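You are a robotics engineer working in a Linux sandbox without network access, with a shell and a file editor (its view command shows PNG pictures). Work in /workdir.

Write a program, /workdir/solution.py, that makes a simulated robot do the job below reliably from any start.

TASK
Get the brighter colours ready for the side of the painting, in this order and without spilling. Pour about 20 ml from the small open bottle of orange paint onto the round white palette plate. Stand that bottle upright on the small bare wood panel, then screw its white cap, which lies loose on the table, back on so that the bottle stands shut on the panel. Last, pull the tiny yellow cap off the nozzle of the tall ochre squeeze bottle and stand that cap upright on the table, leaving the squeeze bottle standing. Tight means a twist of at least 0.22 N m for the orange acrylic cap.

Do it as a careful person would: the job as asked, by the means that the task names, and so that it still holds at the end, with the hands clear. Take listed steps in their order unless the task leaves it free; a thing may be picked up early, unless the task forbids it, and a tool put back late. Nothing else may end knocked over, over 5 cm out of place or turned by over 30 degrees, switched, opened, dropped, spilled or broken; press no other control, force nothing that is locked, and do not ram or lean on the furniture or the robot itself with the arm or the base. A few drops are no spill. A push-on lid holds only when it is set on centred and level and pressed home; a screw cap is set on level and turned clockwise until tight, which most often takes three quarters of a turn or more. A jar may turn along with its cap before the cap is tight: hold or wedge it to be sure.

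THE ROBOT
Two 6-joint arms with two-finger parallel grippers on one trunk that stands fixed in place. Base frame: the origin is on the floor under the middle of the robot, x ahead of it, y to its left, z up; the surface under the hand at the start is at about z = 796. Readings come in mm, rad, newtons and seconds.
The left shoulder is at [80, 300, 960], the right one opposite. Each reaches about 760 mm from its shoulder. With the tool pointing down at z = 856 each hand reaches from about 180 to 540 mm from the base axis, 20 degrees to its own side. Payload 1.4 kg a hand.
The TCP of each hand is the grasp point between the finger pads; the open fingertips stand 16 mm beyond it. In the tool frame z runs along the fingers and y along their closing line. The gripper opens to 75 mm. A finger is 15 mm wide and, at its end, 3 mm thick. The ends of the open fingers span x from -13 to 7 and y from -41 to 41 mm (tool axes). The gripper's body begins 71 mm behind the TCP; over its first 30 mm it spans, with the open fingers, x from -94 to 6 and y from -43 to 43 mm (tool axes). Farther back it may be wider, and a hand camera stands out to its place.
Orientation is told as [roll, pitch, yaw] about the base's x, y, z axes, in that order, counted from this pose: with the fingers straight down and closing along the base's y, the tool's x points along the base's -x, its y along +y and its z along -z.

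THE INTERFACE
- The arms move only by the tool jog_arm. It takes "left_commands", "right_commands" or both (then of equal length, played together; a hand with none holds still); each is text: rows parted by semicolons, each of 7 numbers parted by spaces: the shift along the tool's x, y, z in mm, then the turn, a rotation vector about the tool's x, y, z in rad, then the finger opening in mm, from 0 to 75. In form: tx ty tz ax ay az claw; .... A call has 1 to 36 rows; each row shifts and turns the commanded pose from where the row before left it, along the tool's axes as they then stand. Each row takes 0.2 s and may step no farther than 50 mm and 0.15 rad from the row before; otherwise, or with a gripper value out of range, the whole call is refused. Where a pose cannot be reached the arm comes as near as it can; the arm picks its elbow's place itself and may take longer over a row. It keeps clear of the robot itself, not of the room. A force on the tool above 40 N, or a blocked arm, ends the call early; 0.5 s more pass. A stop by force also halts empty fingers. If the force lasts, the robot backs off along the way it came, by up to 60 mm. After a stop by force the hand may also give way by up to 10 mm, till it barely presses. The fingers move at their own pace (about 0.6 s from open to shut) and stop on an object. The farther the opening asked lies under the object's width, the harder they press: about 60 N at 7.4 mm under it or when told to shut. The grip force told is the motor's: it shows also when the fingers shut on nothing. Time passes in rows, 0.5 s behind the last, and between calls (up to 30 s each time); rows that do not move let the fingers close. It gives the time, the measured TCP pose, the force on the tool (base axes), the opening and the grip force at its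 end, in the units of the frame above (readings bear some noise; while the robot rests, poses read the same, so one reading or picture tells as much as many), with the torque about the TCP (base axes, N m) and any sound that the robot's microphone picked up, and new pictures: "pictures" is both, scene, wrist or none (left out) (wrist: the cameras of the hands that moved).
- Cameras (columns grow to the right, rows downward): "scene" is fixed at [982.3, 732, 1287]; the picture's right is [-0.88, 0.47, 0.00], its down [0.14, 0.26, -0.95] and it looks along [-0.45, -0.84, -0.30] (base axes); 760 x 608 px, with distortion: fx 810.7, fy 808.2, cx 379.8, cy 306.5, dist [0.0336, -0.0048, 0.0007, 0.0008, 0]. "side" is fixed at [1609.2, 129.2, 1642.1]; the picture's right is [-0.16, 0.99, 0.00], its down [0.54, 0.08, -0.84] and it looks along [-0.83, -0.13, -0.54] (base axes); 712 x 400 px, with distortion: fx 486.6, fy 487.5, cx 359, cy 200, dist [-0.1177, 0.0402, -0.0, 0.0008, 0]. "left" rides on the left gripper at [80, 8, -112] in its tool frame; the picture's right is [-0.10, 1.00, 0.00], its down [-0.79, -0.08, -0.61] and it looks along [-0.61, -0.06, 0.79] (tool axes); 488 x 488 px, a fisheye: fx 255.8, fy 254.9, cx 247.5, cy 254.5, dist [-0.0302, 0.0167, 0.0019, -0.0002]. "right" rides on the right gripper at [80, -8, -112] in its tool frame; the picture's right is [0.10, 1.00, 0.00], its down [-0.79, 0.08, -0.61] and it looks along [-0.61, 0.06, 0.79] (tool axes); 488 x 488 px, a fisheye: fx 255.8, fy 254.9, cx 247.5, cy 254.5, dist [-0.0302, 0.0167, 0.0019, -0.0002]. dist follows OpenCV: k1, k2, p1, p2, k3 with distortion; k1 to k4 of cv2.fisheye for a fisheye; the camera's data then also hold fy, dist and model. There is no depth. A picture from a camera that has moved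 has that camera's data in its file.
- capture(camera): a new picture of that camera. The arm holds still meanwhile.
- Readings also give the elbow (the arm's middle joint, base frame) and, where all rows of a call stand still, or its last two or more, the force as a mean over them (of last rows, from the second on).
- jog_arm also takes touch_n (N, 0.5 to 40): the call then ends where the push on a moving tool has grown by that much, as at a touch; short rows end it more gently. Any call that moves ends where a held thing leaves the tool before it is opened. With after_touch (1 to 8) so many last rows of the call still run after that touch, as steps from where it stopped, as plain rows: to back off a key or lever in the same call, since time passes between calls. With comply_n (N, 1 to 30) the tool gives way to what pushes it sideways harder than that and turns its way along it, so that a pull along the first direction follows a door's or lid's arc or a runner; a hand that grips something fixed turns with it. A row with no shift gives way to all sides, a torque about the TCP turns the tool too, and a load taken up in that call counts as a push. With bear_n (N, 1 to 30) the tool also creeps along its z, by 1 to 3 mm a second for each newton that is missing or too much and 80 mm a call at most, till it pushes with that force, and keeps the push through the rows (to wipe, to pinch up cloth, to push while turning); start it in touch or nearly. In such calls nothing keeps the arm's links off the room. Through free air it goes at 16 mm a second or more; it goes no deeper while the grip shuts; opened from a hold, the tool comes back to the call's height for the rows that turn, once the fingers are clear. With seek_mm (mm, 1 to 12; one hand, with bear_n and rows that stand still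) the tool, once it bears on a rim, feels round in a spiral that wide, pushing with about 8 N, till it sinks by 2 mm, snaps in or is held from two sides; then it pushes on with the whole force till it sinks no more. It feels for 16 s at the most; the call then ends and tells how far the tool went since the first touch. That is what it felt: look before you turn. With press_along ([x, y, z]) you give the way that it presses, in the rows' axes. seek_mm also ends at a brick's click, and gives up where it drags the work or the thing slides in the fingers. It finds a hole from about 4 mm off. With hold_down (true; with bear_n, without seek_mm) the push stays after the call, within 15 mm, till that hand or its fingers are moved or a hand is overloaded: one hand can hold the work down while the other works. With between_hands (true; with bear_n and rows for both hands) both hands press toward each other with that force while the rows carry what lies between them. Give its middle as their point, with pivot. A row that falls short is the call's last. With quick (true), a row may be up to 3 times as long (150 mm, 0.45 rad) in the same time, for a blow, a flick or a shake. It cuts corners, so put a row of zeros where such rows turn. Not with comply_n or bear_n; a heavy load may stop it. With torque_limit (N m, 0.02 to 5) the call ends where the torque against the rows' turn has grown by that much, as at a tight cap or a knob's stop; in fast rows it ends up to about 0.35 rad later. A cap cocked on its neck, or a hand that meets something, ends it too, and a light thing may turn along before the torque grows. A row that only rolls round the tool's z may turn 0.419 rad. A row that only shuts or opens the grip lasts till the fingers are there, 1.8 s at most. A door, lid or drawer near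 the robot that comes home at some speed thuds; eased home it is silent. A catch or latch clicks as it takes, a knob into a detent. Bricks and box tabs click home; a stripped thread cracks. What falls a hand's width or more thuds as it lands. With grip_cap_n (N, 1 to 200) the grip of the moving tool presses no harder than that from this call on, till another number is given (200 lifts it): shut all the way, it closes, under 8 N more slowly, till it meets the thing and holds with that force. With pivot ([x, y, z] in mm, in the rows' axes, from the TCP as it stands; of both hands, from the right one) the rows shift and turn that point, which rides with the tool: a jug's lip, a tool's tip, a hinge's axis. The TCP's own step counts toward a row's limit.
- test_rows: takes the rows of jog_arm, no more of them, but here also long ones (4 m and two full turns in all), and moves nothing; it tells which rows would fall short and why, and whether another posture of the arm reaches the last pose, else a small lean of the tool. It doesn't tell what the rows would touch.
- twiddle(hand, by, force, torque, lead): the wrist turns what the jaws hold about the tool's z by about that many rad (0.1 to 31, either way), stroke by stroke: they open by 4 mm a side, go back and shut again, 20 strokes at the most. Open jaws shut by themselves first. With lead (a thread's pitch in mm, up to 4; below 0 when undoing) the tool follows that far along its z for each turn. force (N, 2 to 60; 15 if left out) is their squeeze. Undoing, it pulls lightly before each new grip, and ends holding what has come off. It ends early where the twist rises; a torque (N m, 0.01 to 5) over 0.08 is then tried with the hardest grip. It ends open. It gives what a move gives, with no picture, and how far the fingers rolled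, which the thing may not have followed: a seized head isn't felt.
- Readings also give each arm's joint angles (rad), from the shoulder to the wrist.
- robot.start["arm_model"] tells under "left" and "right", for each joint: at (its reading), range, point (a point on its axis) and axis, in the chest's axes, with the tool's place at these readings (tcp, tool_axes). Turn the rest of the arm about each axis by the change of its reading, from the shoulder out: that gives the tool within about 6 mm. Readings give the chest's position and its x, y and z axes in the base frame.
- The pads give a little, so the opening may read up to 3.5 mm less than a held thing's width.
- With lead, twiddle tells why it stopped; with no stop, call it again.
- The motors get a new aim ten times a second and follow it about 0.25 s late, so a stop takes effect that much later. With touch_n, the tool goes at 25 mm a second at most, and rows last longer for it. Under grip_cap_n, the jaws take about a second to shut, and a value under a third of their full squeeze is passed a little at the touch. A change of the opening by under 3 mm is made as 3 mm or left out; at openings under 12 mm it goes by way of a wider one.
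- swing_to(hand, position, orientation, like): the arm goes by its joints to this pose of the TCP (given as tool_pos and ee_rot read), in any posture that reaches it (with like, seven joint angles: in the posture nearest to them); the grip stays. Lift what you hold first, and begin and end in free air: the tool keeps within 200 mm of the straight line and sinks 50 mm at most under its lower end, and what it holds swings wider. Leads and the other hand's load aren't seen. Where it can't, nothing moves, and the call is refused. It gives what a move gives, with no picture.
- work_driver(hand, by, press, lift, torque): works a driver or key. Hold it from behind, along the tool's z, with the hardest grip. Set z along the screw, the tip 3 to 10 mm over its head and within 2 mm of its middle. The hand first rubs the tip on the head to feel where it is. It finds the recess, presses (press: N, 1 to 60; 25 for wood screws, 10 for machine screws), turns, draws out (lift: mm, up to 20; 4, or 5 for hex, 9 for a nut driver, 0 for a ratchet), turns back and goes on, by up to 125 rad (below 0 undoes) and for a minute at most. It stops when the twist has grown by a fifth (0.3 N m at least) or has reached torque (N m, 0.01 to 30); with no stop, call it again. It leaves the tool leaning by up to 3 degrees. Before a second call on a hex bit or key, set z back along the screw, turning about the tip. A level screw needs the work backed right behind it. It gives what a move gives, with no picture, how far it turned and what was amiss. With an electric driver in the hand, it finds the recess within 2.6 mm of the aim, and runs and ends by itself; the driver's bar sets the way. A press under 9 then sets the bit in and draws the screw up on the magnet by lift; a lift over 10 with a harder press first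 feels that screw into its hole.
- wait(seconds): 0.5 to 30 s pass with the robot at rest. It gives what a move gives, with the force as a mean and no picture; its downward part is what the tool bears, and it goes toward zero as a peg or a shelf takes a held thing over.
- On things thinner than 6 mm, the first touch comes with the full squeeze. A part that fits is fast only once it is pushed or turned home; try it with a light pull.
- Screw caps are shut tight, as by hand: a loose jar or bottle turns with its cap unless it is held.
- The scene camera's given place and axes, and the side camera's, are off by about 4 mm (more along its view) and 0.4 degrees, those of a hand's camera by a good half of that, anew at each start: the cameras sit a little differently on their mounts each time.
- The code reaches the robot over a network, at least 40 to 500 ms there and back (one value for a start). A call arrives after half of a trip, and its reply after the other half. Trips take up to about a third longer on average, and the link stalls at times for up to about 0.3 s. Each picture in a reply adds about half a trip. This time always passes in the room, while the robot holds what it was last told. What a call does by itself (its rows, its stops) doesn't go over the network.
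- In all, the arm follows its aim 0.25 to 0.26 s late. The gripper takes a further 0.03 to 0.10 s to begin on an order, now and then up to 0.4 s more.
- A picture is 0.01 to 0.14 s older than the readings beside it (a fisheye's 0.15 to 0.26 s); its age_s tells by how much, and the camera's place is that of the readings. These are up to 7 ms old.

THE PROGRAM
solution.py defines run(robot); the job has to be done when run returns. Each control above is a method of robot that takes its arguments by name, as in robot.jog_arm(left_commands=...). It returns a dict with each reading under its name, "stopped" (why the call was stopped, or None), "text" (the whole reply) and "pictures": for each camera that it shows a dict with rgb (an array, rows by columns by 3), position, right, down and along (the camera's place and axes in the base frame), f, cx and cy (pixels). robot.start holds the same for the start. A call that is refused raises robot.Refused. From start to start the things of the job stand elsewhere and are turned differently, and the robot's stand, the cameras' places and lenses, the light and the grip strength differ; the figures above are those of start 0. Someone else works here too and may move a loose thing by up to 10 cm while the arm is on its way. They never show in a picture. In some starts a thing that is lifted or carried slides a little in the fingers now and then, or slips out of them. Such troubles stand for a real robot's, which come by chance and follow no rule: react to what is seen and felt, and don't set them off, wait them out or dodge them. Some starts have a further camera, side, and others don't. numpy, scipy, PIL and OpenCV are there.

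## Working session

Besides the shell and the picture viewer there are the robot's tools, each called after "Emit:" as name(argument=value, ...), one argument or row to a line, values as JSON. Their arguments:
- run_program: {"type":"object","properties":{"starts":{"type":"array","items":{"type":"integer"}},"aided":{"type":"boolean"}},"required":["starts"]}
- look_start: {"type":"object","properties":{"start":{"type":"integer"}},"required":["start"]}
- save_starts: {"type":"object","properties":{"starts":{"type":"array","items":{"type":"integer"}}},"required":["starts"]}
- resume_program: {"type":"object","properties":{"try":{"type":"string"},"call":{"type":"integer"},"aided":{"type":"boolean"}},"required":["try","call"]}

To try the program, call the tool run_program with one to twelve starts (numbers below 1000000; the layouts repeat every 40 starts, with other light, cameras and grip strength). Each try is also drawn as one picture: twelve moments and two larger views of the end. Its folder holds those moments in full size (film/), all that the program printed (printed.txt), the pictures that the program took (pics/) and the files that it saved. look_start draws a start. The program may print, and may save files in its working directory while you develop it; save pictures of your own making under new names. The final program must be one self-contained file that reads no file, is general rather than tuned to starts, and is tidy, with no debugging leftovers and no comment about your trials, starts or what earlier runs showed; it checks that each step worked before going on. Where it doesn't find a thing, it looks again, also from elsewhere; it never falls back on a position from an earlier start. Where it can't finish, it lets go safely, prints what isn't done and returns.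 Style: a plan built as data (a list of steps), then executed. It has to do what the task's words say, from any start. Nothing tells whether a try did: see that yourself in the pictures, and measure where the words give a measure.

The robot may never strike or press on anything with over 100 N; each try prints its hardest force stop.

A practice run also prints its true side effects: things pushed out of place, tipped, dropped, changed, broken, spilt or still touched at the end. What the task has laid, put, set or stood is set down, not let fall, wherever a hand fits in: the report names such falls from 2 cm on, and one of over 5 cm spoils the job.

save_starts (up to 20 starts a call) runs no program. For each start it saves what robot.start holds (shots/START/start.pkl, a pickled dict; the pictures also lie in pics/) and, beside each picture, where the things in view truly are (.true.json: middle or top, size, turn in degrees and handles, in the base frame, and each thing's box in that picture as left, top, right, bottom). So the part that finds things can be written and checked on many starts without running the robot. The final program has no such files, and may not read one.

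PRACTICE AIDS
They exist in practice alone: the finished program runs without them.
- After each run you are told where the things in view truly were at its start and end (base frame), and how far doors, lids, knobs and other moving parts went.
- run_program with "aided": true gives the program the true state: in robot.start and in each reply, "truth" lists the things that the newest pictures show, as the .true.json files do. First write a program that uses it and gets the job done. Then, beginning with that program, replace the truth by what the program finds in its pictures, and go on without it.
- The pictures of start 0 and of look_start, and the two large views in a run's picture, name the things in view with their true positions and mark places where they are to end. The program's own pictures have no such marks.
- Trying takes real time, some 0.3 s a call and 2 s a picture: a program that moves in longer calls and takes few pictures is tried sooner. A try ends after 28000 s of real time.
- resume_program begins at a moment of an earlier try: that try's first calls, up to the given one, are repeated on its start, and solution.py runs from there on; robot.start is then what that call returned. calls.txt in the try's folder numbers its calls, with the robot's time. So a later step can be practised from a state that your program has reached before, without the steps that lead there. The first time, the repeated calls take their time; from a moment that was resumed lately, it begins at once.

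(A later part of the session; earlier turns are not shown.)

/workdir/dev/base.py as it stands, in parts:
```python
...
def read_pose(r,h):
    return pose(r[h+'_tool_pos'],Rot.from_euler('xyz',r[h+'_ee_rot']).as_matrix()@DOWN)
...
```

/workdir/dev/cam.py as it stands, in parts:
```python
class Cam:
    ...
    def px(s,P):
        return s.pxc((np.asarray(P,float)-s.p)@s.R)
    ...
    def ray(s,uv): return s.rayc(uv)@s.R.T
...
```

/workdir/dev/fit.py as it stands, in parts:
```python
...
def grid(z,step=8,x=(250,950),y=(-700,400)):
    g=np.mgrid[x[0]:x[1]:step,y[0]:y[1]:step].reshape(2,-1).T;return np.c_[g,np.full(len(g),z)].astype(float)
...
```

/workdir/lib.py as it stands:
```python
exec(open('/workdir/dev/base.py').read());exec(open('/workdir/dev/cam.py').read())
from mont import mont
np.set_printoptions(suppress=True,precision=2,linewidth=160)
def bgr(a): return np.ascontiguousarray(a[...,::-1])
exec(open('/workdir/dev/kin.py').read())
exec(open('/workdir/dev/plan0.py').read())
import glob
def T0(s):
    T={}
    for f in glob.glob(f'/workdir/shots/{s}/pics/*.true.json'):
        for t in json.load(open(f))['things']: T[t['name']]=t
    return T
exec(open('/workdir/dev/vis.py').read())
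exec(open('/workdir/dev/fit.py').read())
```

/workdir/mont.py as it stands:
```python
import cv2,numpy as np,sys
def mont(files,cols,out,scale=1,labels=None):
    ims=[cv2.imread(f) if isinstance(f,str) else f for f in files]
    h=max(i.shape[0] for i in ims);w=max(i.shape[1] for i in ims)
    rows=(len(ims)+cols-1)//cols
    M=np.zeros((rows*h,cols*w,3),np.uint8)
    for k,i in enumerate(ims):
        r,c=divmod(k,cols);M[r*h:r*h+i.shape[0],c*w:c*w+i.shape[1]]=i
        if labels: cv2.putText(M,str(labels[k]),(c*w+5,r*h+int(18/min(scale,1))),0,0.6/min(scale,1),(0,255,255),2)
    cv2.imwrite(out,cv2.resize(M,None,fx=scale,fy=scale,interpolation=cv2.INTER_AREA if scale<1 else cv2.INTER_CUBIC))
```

View /workdir/v/a.png

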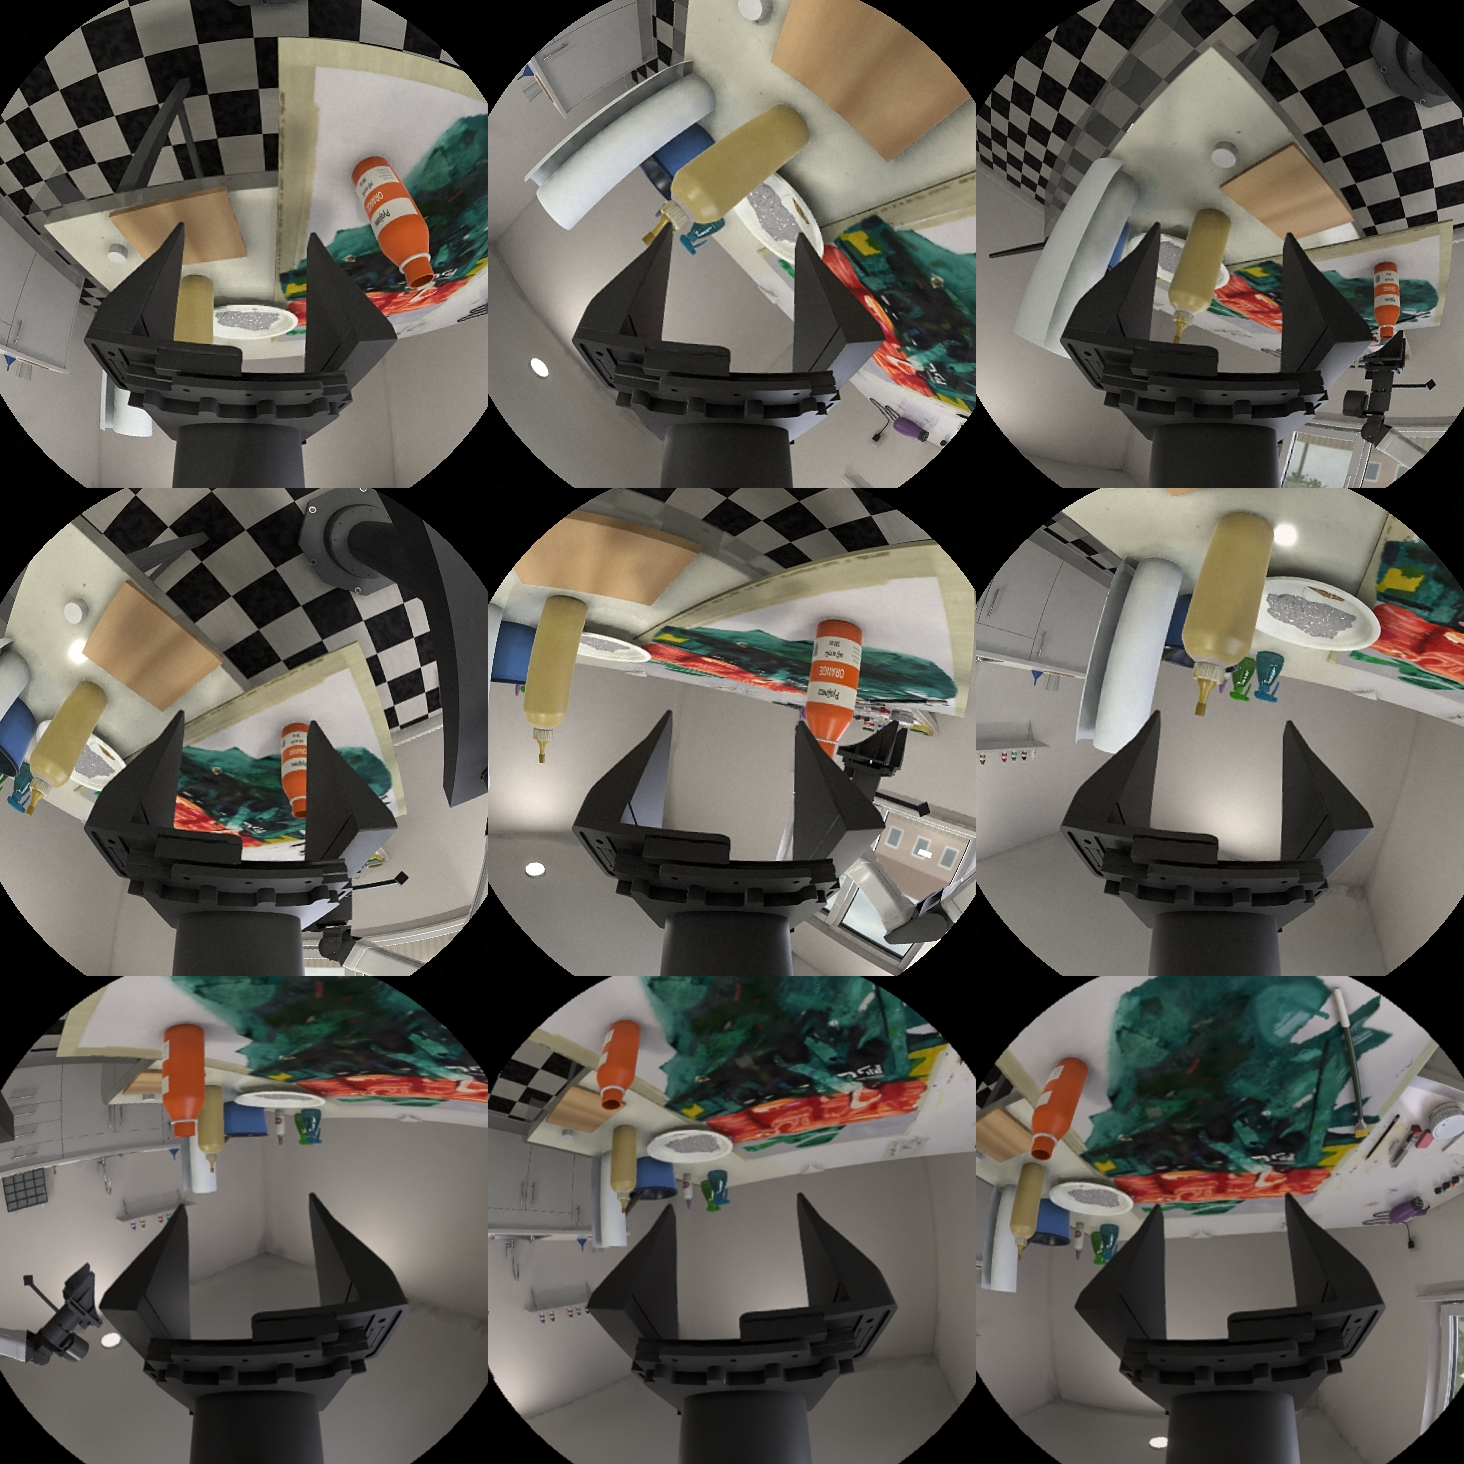

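```bash
cd /workdir; python3 -c "
from lib import *
for s in (32,):
  for n,t in T0(s).items():
    c=t.get('centre') or t.get('top')
    print(n,c,t.get('size'))
print()
for s in range(40):
  t=T0(s);g=lambda n:tuple(int(v) for v in t[n]['centre'][:2]) if n in t else None
  p=t['bare wood panel'];print(s,g('orange acrylic bottle'),g('bare wood panel'),int(p.get('turn',p.get('turn_deg',0))),g('yellow paint squeeze bottle'),g('orange acrylic cap'),g('palette plate'),g('paper towel roll'),int(np.hypot(p['centre'][0]-60,p['centre'][1]-300)))
print(T0(3)['bare wood panel'])
"
```

```text
orange acrylic bottle [399.0, 28.0, 871.0] [48.0, 48.0, 133.0]
palette plate [800.0, -152.0, 816.0] [244.0, 240.0, 26.0]
bare wood panel [480.0, -200.0, 804.0] [127.0, 152.0, 9.0]
yellow paint squeeze bottle [617.0, -217.0, 903.0] [63.0, 63.0, 207.0]
orange acrylic cap [500.0, -310.0, 808.0] [30.0, 30.0, 16.0]
green flat brush [452.0, 407.0, 810.0] [310.0, 25.0, 11.0]
nozzle cap [617.0, -217.0, 1005.0] [10.0, 9.0, 11.0]
taped painting [670.0, 208.0, 802.0] [580.0, 800.0, 5.0]
paper towel roll [691.0, -363.0, 939.0] [85.0, 80.0, 279.0]
roll's loose sheet [689.0, -398.0, 940.0] None
black pencil [605.0, 538.0, 804.0] [173.0, 7.0, 7.0]
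red tube plug [546.0, 596.0, 810.0] [20.0, 20.0, 14.0]
gesso jar lid [488.0, 638.0, 829.0] [85.0, 85.0, 13.0]
gesso jar [488.0, 638.0, 816.0] [77.0, 76.0, 32.0]
clear brush guard [617.0, 582.0, 806.0] [42.0, 12.0, 12.0]
brown pointed brush [623.0, 614.0, 808.0] [136.0, 12.0, 13.0]

0 (470, -20) (429, -190) 0 (557, -169) (450, -310) (750, -152) (641, -363) 613
1 (470, -20) (465, -189) 0 (605, -262) (450, -310) (750, -152) (641, -363) 634
2 (470, -70) (440, -235) 0 (571, -282) (450, -360) (750, -202) (641, -413) 656
3 (470, -70) (440, -235) 0 (531, -369) (450, -360) (750, -202) (641, -413) 656
4 (367, -43) (440, -185) 0 (573, -213) (450, -310) (750, -152) (641, -363) 616
5 (394, -9) (508, -243) 0 (631, -317) (500, -360) (800, -202) (691, -413) 703
6 (335, -144) (426, -292) 0 (570, -361) (450, -410) (750, -252) (641, -463) 696
7 (470, -20) (440, -185) 0 (578, -268) (450, -310) (750, -152) (641, -363) 616
8 (470, -20) (457, -183) 0 (605, -262) (450, -310) (750, -152) (641, -363) 625
9 (403, 18) (527, -205) 0 (655, -262) (500, -310) (800, -152) (691, -363) 687
10 (397, -66) (490, -235) 0 (607, -270) (500, -360) (800, -202) (691, -413) 686
11 (354, 70) (472, -194) 0 (605, -262) (450, -310) (750, -152) (641, -363) 643
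12 (520, -20) (480, -185) 0 (634, -222) (500, -310) (800, -152) (691, -363) 641
13 (332, -79) (471, -227) 0 (521, -377) (450, -360) (750, -202) (641, -413) 668
14 (470, -20) (446, -201) 0 (605, -262) (450, -310) (750, -152) (641, -363) 632
15 (401, -27) (524, -226) 0 (586, -398) (500, -360) (800, -202) (691, -413) 701
16 (416, -27) (490, -185) 0 (610, -263) (500, -310) (800, -152) (691, -363) 648
17 (520, -20) (490, -185) 0 (612, -232) (500, -310) (800, -152) (691, -363) 648
18 (520, -20) (473, -186) 0 (573, -352) (500, -310) (800, -152) (691, -363) 637
19 (413, 2) (504, -188) 0 (655, -262) (500, -310) (800, -152) (691, -363) 659
20 (415, -23) (490, -235) 0 (574, -417) (500, -360) (800, -202) (691, -413) 686
21 (470, -20) (459, -174) 0 (557, -304) (450, -310) (750, -152) (641, -363) 619
22 (386, -44) (516, -241) 0 (587, -408) (500, -360) (800, -202) (691, -413) 707
23 (401, -36) (490, -185) 0 (575, -368) (500, -310) (800, -152) (691, -363) 648
24 (730, -95) (550, -218) 0 (488, -355) (440, -200) (598, -500) (387, -391) 713
25 (470, -20) (440, -185) 0 (569, -155) (450, -310) (750, -152) (641, -363) 616
26 (369, -42) (451, -186) 0 (580, -275) (450, -310) (750, -152) (641, -363) 623
27 (352, -65) (434, -244) 0 (575, -319) (450, -360) (750, -202) (641, -413) 660
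28 (470, -20) (459, -217) 0 (539, -337) (450, -310) (750, -152) (641, -363) 653
29 (520, -70) (490, -235) 0 (614, -259) (500, -360) (800, -202) (691, -413) 686
30 (418, -38) (517, -229) 0 (580, -365) (500, -360) (800, -202) (691, -413) 699
31 (520, -20) (515, -203) 0 (575, -344) (500, -310) (800, -152) (691, -363) 678
32 (399, 28) (480, -200) 0 (617, -217) (500, -310) (800, -152) (691, -363) 652
33 (369, -116) (440, -285) 0 (560, -289) (450, -410) (750, -252) (641, -463) 697
34 (470, -70) (467, -235) 0 (605, -312) (450, -360) (750, -202) (641, -413) 672
35 (368, -34) (436, -246) 0 (575, -257) (450, -360) (750, -202) (641, -413) 662
36 (520, -20) (570, -176) 0 (587, -344) (500, -310) (800, -152) (691, -363) 697
37 (403, -7) (490, -235) 0 (620, -238) (500, -360) (800, -202) (691, -413) 686
38 (408, -9) (527, -213) 0 (579, -360) (500, -360) (800, -202) (691, -413) 693
39 (394, -63) (490, -235) 0 (609, -253) (500, -360) (800, -202) (691, -413) 686
{'name': 'bare wood panel', 'centre': [440.0, -235.0, 804.0], 'size': [127.0, 152.0, 9.0], 'yaw': 0.0, 'tilt': 0, 'foot_top_z': [800.0, 809.0], 'box': [-40, 222, -4, 290]}
```

```bash
cd /workdir; cat > t1.py <<'E'
from lib import *
ims=[]
for s in (32,7):
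  L=pickle.load(open(f'runs/007_start{s}/log.pkl','rb'))
  for h in ('right','left'):
    P=[r for t,r in L[1:] if t==h]
    A=np.percentile(np.stack([r['pictures'][h]['rgb'] for r in P]),75,axis=0)
    c=Cam(P[0]['pictures'][h]);T=read_pose(P[0],h)
    print(h,((c.p-T[:3,3])@T[:3,:3]).round(2),(T[:3,:3].T@c.R).round(4).T.tolist(),c.f,c.c,P[0][h+'_finger_gap'])
    k=3;o=np.array([130,185]);im=cv2.resize(bgr((255*(A/255)**.6).astype(np.uint8))[185:385,130:370],None,fx=k,fy=k,interpolation=cv2.INTER_CUBIC)
    for y in(-37.5,37.5):
      for x in(7,-13):
        for z in (16,0,-20,-40):
          u=c.px(T[:3,3]+T[:3,:3]@[x,y,z]);cv2.circle(im,tuple(np.round((u-o)*k+1).astype(int)),2,(0,255,0) if x>0 else (0,0,255),-1)
    ims.append(im)
mont(ims,2,'v/a.png')
print({tuple(pickle.load(open(f'shots/{s}/start.pkl','rb'))['chest position']) for s in range(40)})
print([tuple(np.round(pickle.load(open(f'shots/{s}/start.pkl','rb'))['right_tool_pos'])) for s in range(0,40,4)])
E
python3 t1.py
```

```text
right [  79.83   -7.44 -111.87] [[0.099, 0.9951, 0.001], [-0.7864, 0.0789, -0.6127], [-0.6097, 0.0598, 0.7903]] [255.8 254.9] [247.5 254.5] 75.0
left [  78.86    8.31 -112.49] [[-0.096, 0.9954, 0.0005], [-0.7877, -0.0757, -0.6115], [-0.6086, -0.0591, 0.7913]] [255.8 254.9] [247.5 254.5] 75.0
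right [  80.4    -8.06 -111.96] [[0.098, 0.9952, -0.0026], [-0.7867, 0.0759, -0.6127], [-0.6095, 0.0621, 0.7903]] [255.8 254.9] [247.5 254.5] 75.0
left [  79.68    7.04 -111.7 ] [[-0.0959, 0.9954, 0.0002], [-0.7878, -0.0758, -0.6112], [-0.6084, -0.0588, 0.7915]] [255.8 254.9] [247.5 254.5] 75.0
{(0.1, -0.1, 959.8), (0.0, 0.0, 959.8), (0.1, -0.0, 960.0), (0.0, 0.1, 960.0), (0.2, -0.3, 960.0), (0.0, -0.2, 960.0), (0.0, 0.0, 959.9), (-0.1, 0.0, 960.0), (-0.1, -0.0, 960.1), (0.1, 0.0, 960.2), (0.1, -0.0, 960.1), (-0.0, 0.1, 960.2), (0.1, -0.0, 959.9), (-0.1, -0.0, 959.9), (-0.0, 0.1, 959.9), (0.0, -0.2, 959.9), (-0.1, 0.1, 960.2), (-0.1, 0.0, 959.7), (0.0, -0.1, 960.0), (-0.2, 0.1, 959.9), (0.1, 0.1, 959.9), (0.1, -0.2, 959.9), (0.0, -0.1, 960.1), (0.2, 0.1, 959.9), (-0.2, -0.1, 960.0), (-0.1, -0.1, 960.0), (0.0, -0.1, 959.8), (0.1, -0.1, 960.0), (0.0, -0.0, 960.0), (0.1, -0.1, 960.2), (0.0, 0.0, 960.1)}
[(np.float64(397.0), np.float64(-300.0), np.float64(884.0)), (np.float64(397.0), np.float64(-301.0), np.float64(885.0)), (np.float64(396.0), np.float64(-301.0), np.float64(884.0)), (np.float64(398.0), np.float64(-301.0), np.float64(885.0)), (np.float64(397.0), np.float64(-301.0), np.float64(884.0)), (np.float64(398.0), np.float64(-300.0), np.float64(884.0)), (np.float64(388.0), np.float64(-222.0), np.float64(884.0)), (np.float64(400.0), np.float64(-301.0), np.float64(885.0)), (np.float64(398.0), np.float64(-301.0), np.float64(885.0)), (np.float64(394.0), np.float64(-300.0), np.float64(885.0))]
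```

View /workdir/v/a.png

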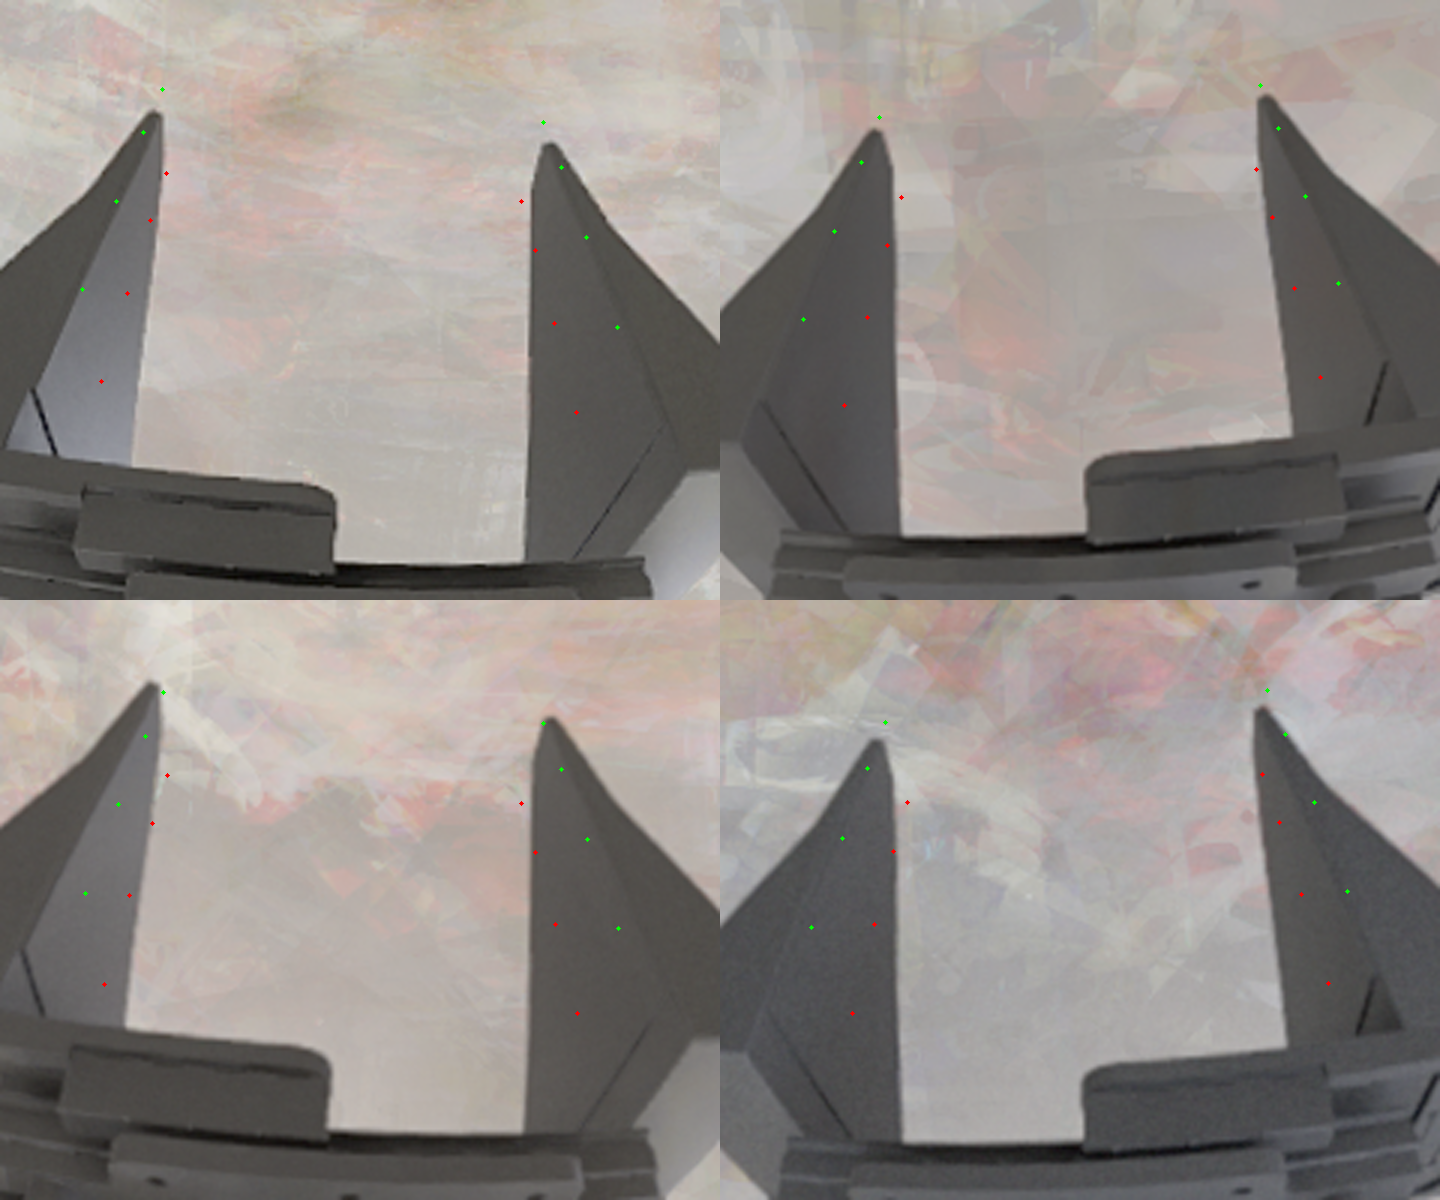

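```bash
cd /workdir; cat > t2.py <<'E'
from lib import *
import matplotlib; matplotlib.use('Agg'); import matplotlib.pyplot as plt
fig,ax=plt.subplots(1,2,figsize=(15,8))
for h,sg in (('right',1),('left',-1)):
  S=[pickle.load(open(f'shots/{s}/start.pkl','rb')) for s in range(40)]
  cams=[]
  for r in S:
    c=Cam(r['pictures'][h]);T=read_pose(r,h);c.p=(c.p-T[:3,3])@T[:3,:3];c.R=T[:3,:3].T@c.R;cams.append(c)
  print(h,np.std([c.p for c in cams],0),np.mean([c.p for c in cams],0),np.unique([c.f for c in cams],axis=0),np.unique([c.c for c in cams],axis=0))
  for s,col in zip((32,7,1,12),'rgbk'):
    L=pickle.load(open(f'runs/007_start{s}/log.pkl','rb'));P=[r for t,r in L[1:] if t==h]
    A=np.percentile(np.stack([r['pictures'][h]['rgb'] for r in P]),75,axis=0).mean(-1).astype(np.float32)
    c=Cam(P[0]['pictures'][h]);T=read_pose(P[0],h);c.p=(c.p-T[:3,3])@T[:3,:3];c.R=T[:3,:3].T@c.R
    A=cv2.resize(A,None,fx=4,fy=4,interpolation=cv2.INTER_CUBIC);m=(A<95).astype(np.uint8)
    C=np.vstack([k[:,0] for k in cv2.findContours(m,cv2.RETR_LIST,cv2.CHAIN_APPROX_NONE)[0] if len(k)>500]);C=(C-1.5)/4
    C=C[(C[:,1]>200)&(C[:,1]<325)&(abs(C[:,0]-247)<170)];d=c.ray(C)
    for y in (-37.5,37.5):
      k=d[:,1]*y>0;X=c.p+d[k]*((y-c.p[1])/d[k,1])[:,None];ax[0].plot(X[:,2],X[:,0],col+'.',ms=1)
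    X=c.p+d*((2-c.p[0])/d[:,0])[:,None];ax[1].plot(X[:,2],abs(X[:,1])-37.5,col+'.',ms=1)
ax[0].set_xlim(-60,40);ax[0].set_ylim(-70,20);ax[1].set_xlim(-60,25);ax[1].set_ylim(-15,45)
for a in ax:a.grid();a.set_aspect('equal')
plt.tight_layout();plt.savefig('v/a.png',dpi=90)
E
python3 t2.py
```

```text
Traceback (most recent call last):
  File "/workdir/t2.py", line 2, in <module>
    import matplotlib; matplotlib.use('Agg'); import matplotlib.pyplot as plt
    ^^^^^^^^^^^^^^^^^
ModuleNotFoundError: No module named 'matplotlib'
```

```bash
cd /workdir; cat > plot.py <<'E'
import numpy as np,cv2
class Plot:
    def __init__(s,x,y,w=700,h=600,gx=10,gy=10):
        s.x,s.y,s.w,s.h=x,y,w,h;s.im=np.full((h,w,3),255,np.uint8)
        for v in np.arange(np.ceil(x[0]/gx)*gx,x[1],gx):
            u=int(s.px(v,0)[0]);cv2.line(s.im,(u,0),(u,h),(220,)*3);cv2.putText(s.im,'%g'%round(v,4),(u,h-4),0,.4,(0,0,0))
        for v in np.arange(np.ceil(y[0]/gy)*gy,y[1],gy):
            u=int(s.px(0,v)[1]);cv2.line(s.im,(0,u),(w,u),(220,)*3);cv2.putText(s.im,'%g'%round(v,4),(2,u),0,.4,(0,0,0))
    def px(s,x,y): return (np.asarray(x)-s.x[0])/(s.x[1]-s.x[0])*s.w,(s.y[1]-np.asarray(y))/(s.y[1]-s.y[0])*s.h
    COL=[(0,0,255),(0,160,0),(255,0,0),(0,0,0),(200,0,200),(0,160,220),(160,160,0),(120,120,120),(0,80,140),(140,60,60)]
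    def dots(s,x,y,c=0,r=1,line=False):
        P=np.clip(np.nan_to_num(np.c_[s.px(x,y)]),-9999,9999).astype(int)
        for u in P: cv2.circle(s.im,tuple(map(int,u)),r,s.COL[c%10],-1)
        if line: cv2.polylines(s.im,[P.astype(np.int32)],False,s.COL[c%10],1,cv2.LINE_AA)
E
python3 - <<'E'
s=open('/workdir/t2.py').read()
s=s.replace("import matplotlib; matplotlib.use('Agg'); import matplotlib.pyplot as plt","from plot import Plot").replace("fig,ax=plt.subplots(1,2,figsize=(15,8))","ax=[Plot((-60,40),(-70,20),700,630),Plot((-60,25),(-15,60),700,630)]").replace("'rgbk'","range(4)").replace(".plot(",".dots(").replace("col+'.',ms=1","col,0")
s=s[:s.index('ax[0].set_xlim')]+"mont([a.im for a in ax],2,'v/a.png')"
open('/workdir/t2.py','w').write(s)
E
python3 t2.py
```

```text
right [0.43 0.48 0.16] [  79.45   -7.91 -111.84] [[255.8 254.9]] [[247.5 254.5]]
left [0.7  0.7  0.15] [  79.58    7.55 -111.95] [[255.8 254.9]] [[247.5 254.5]]
```

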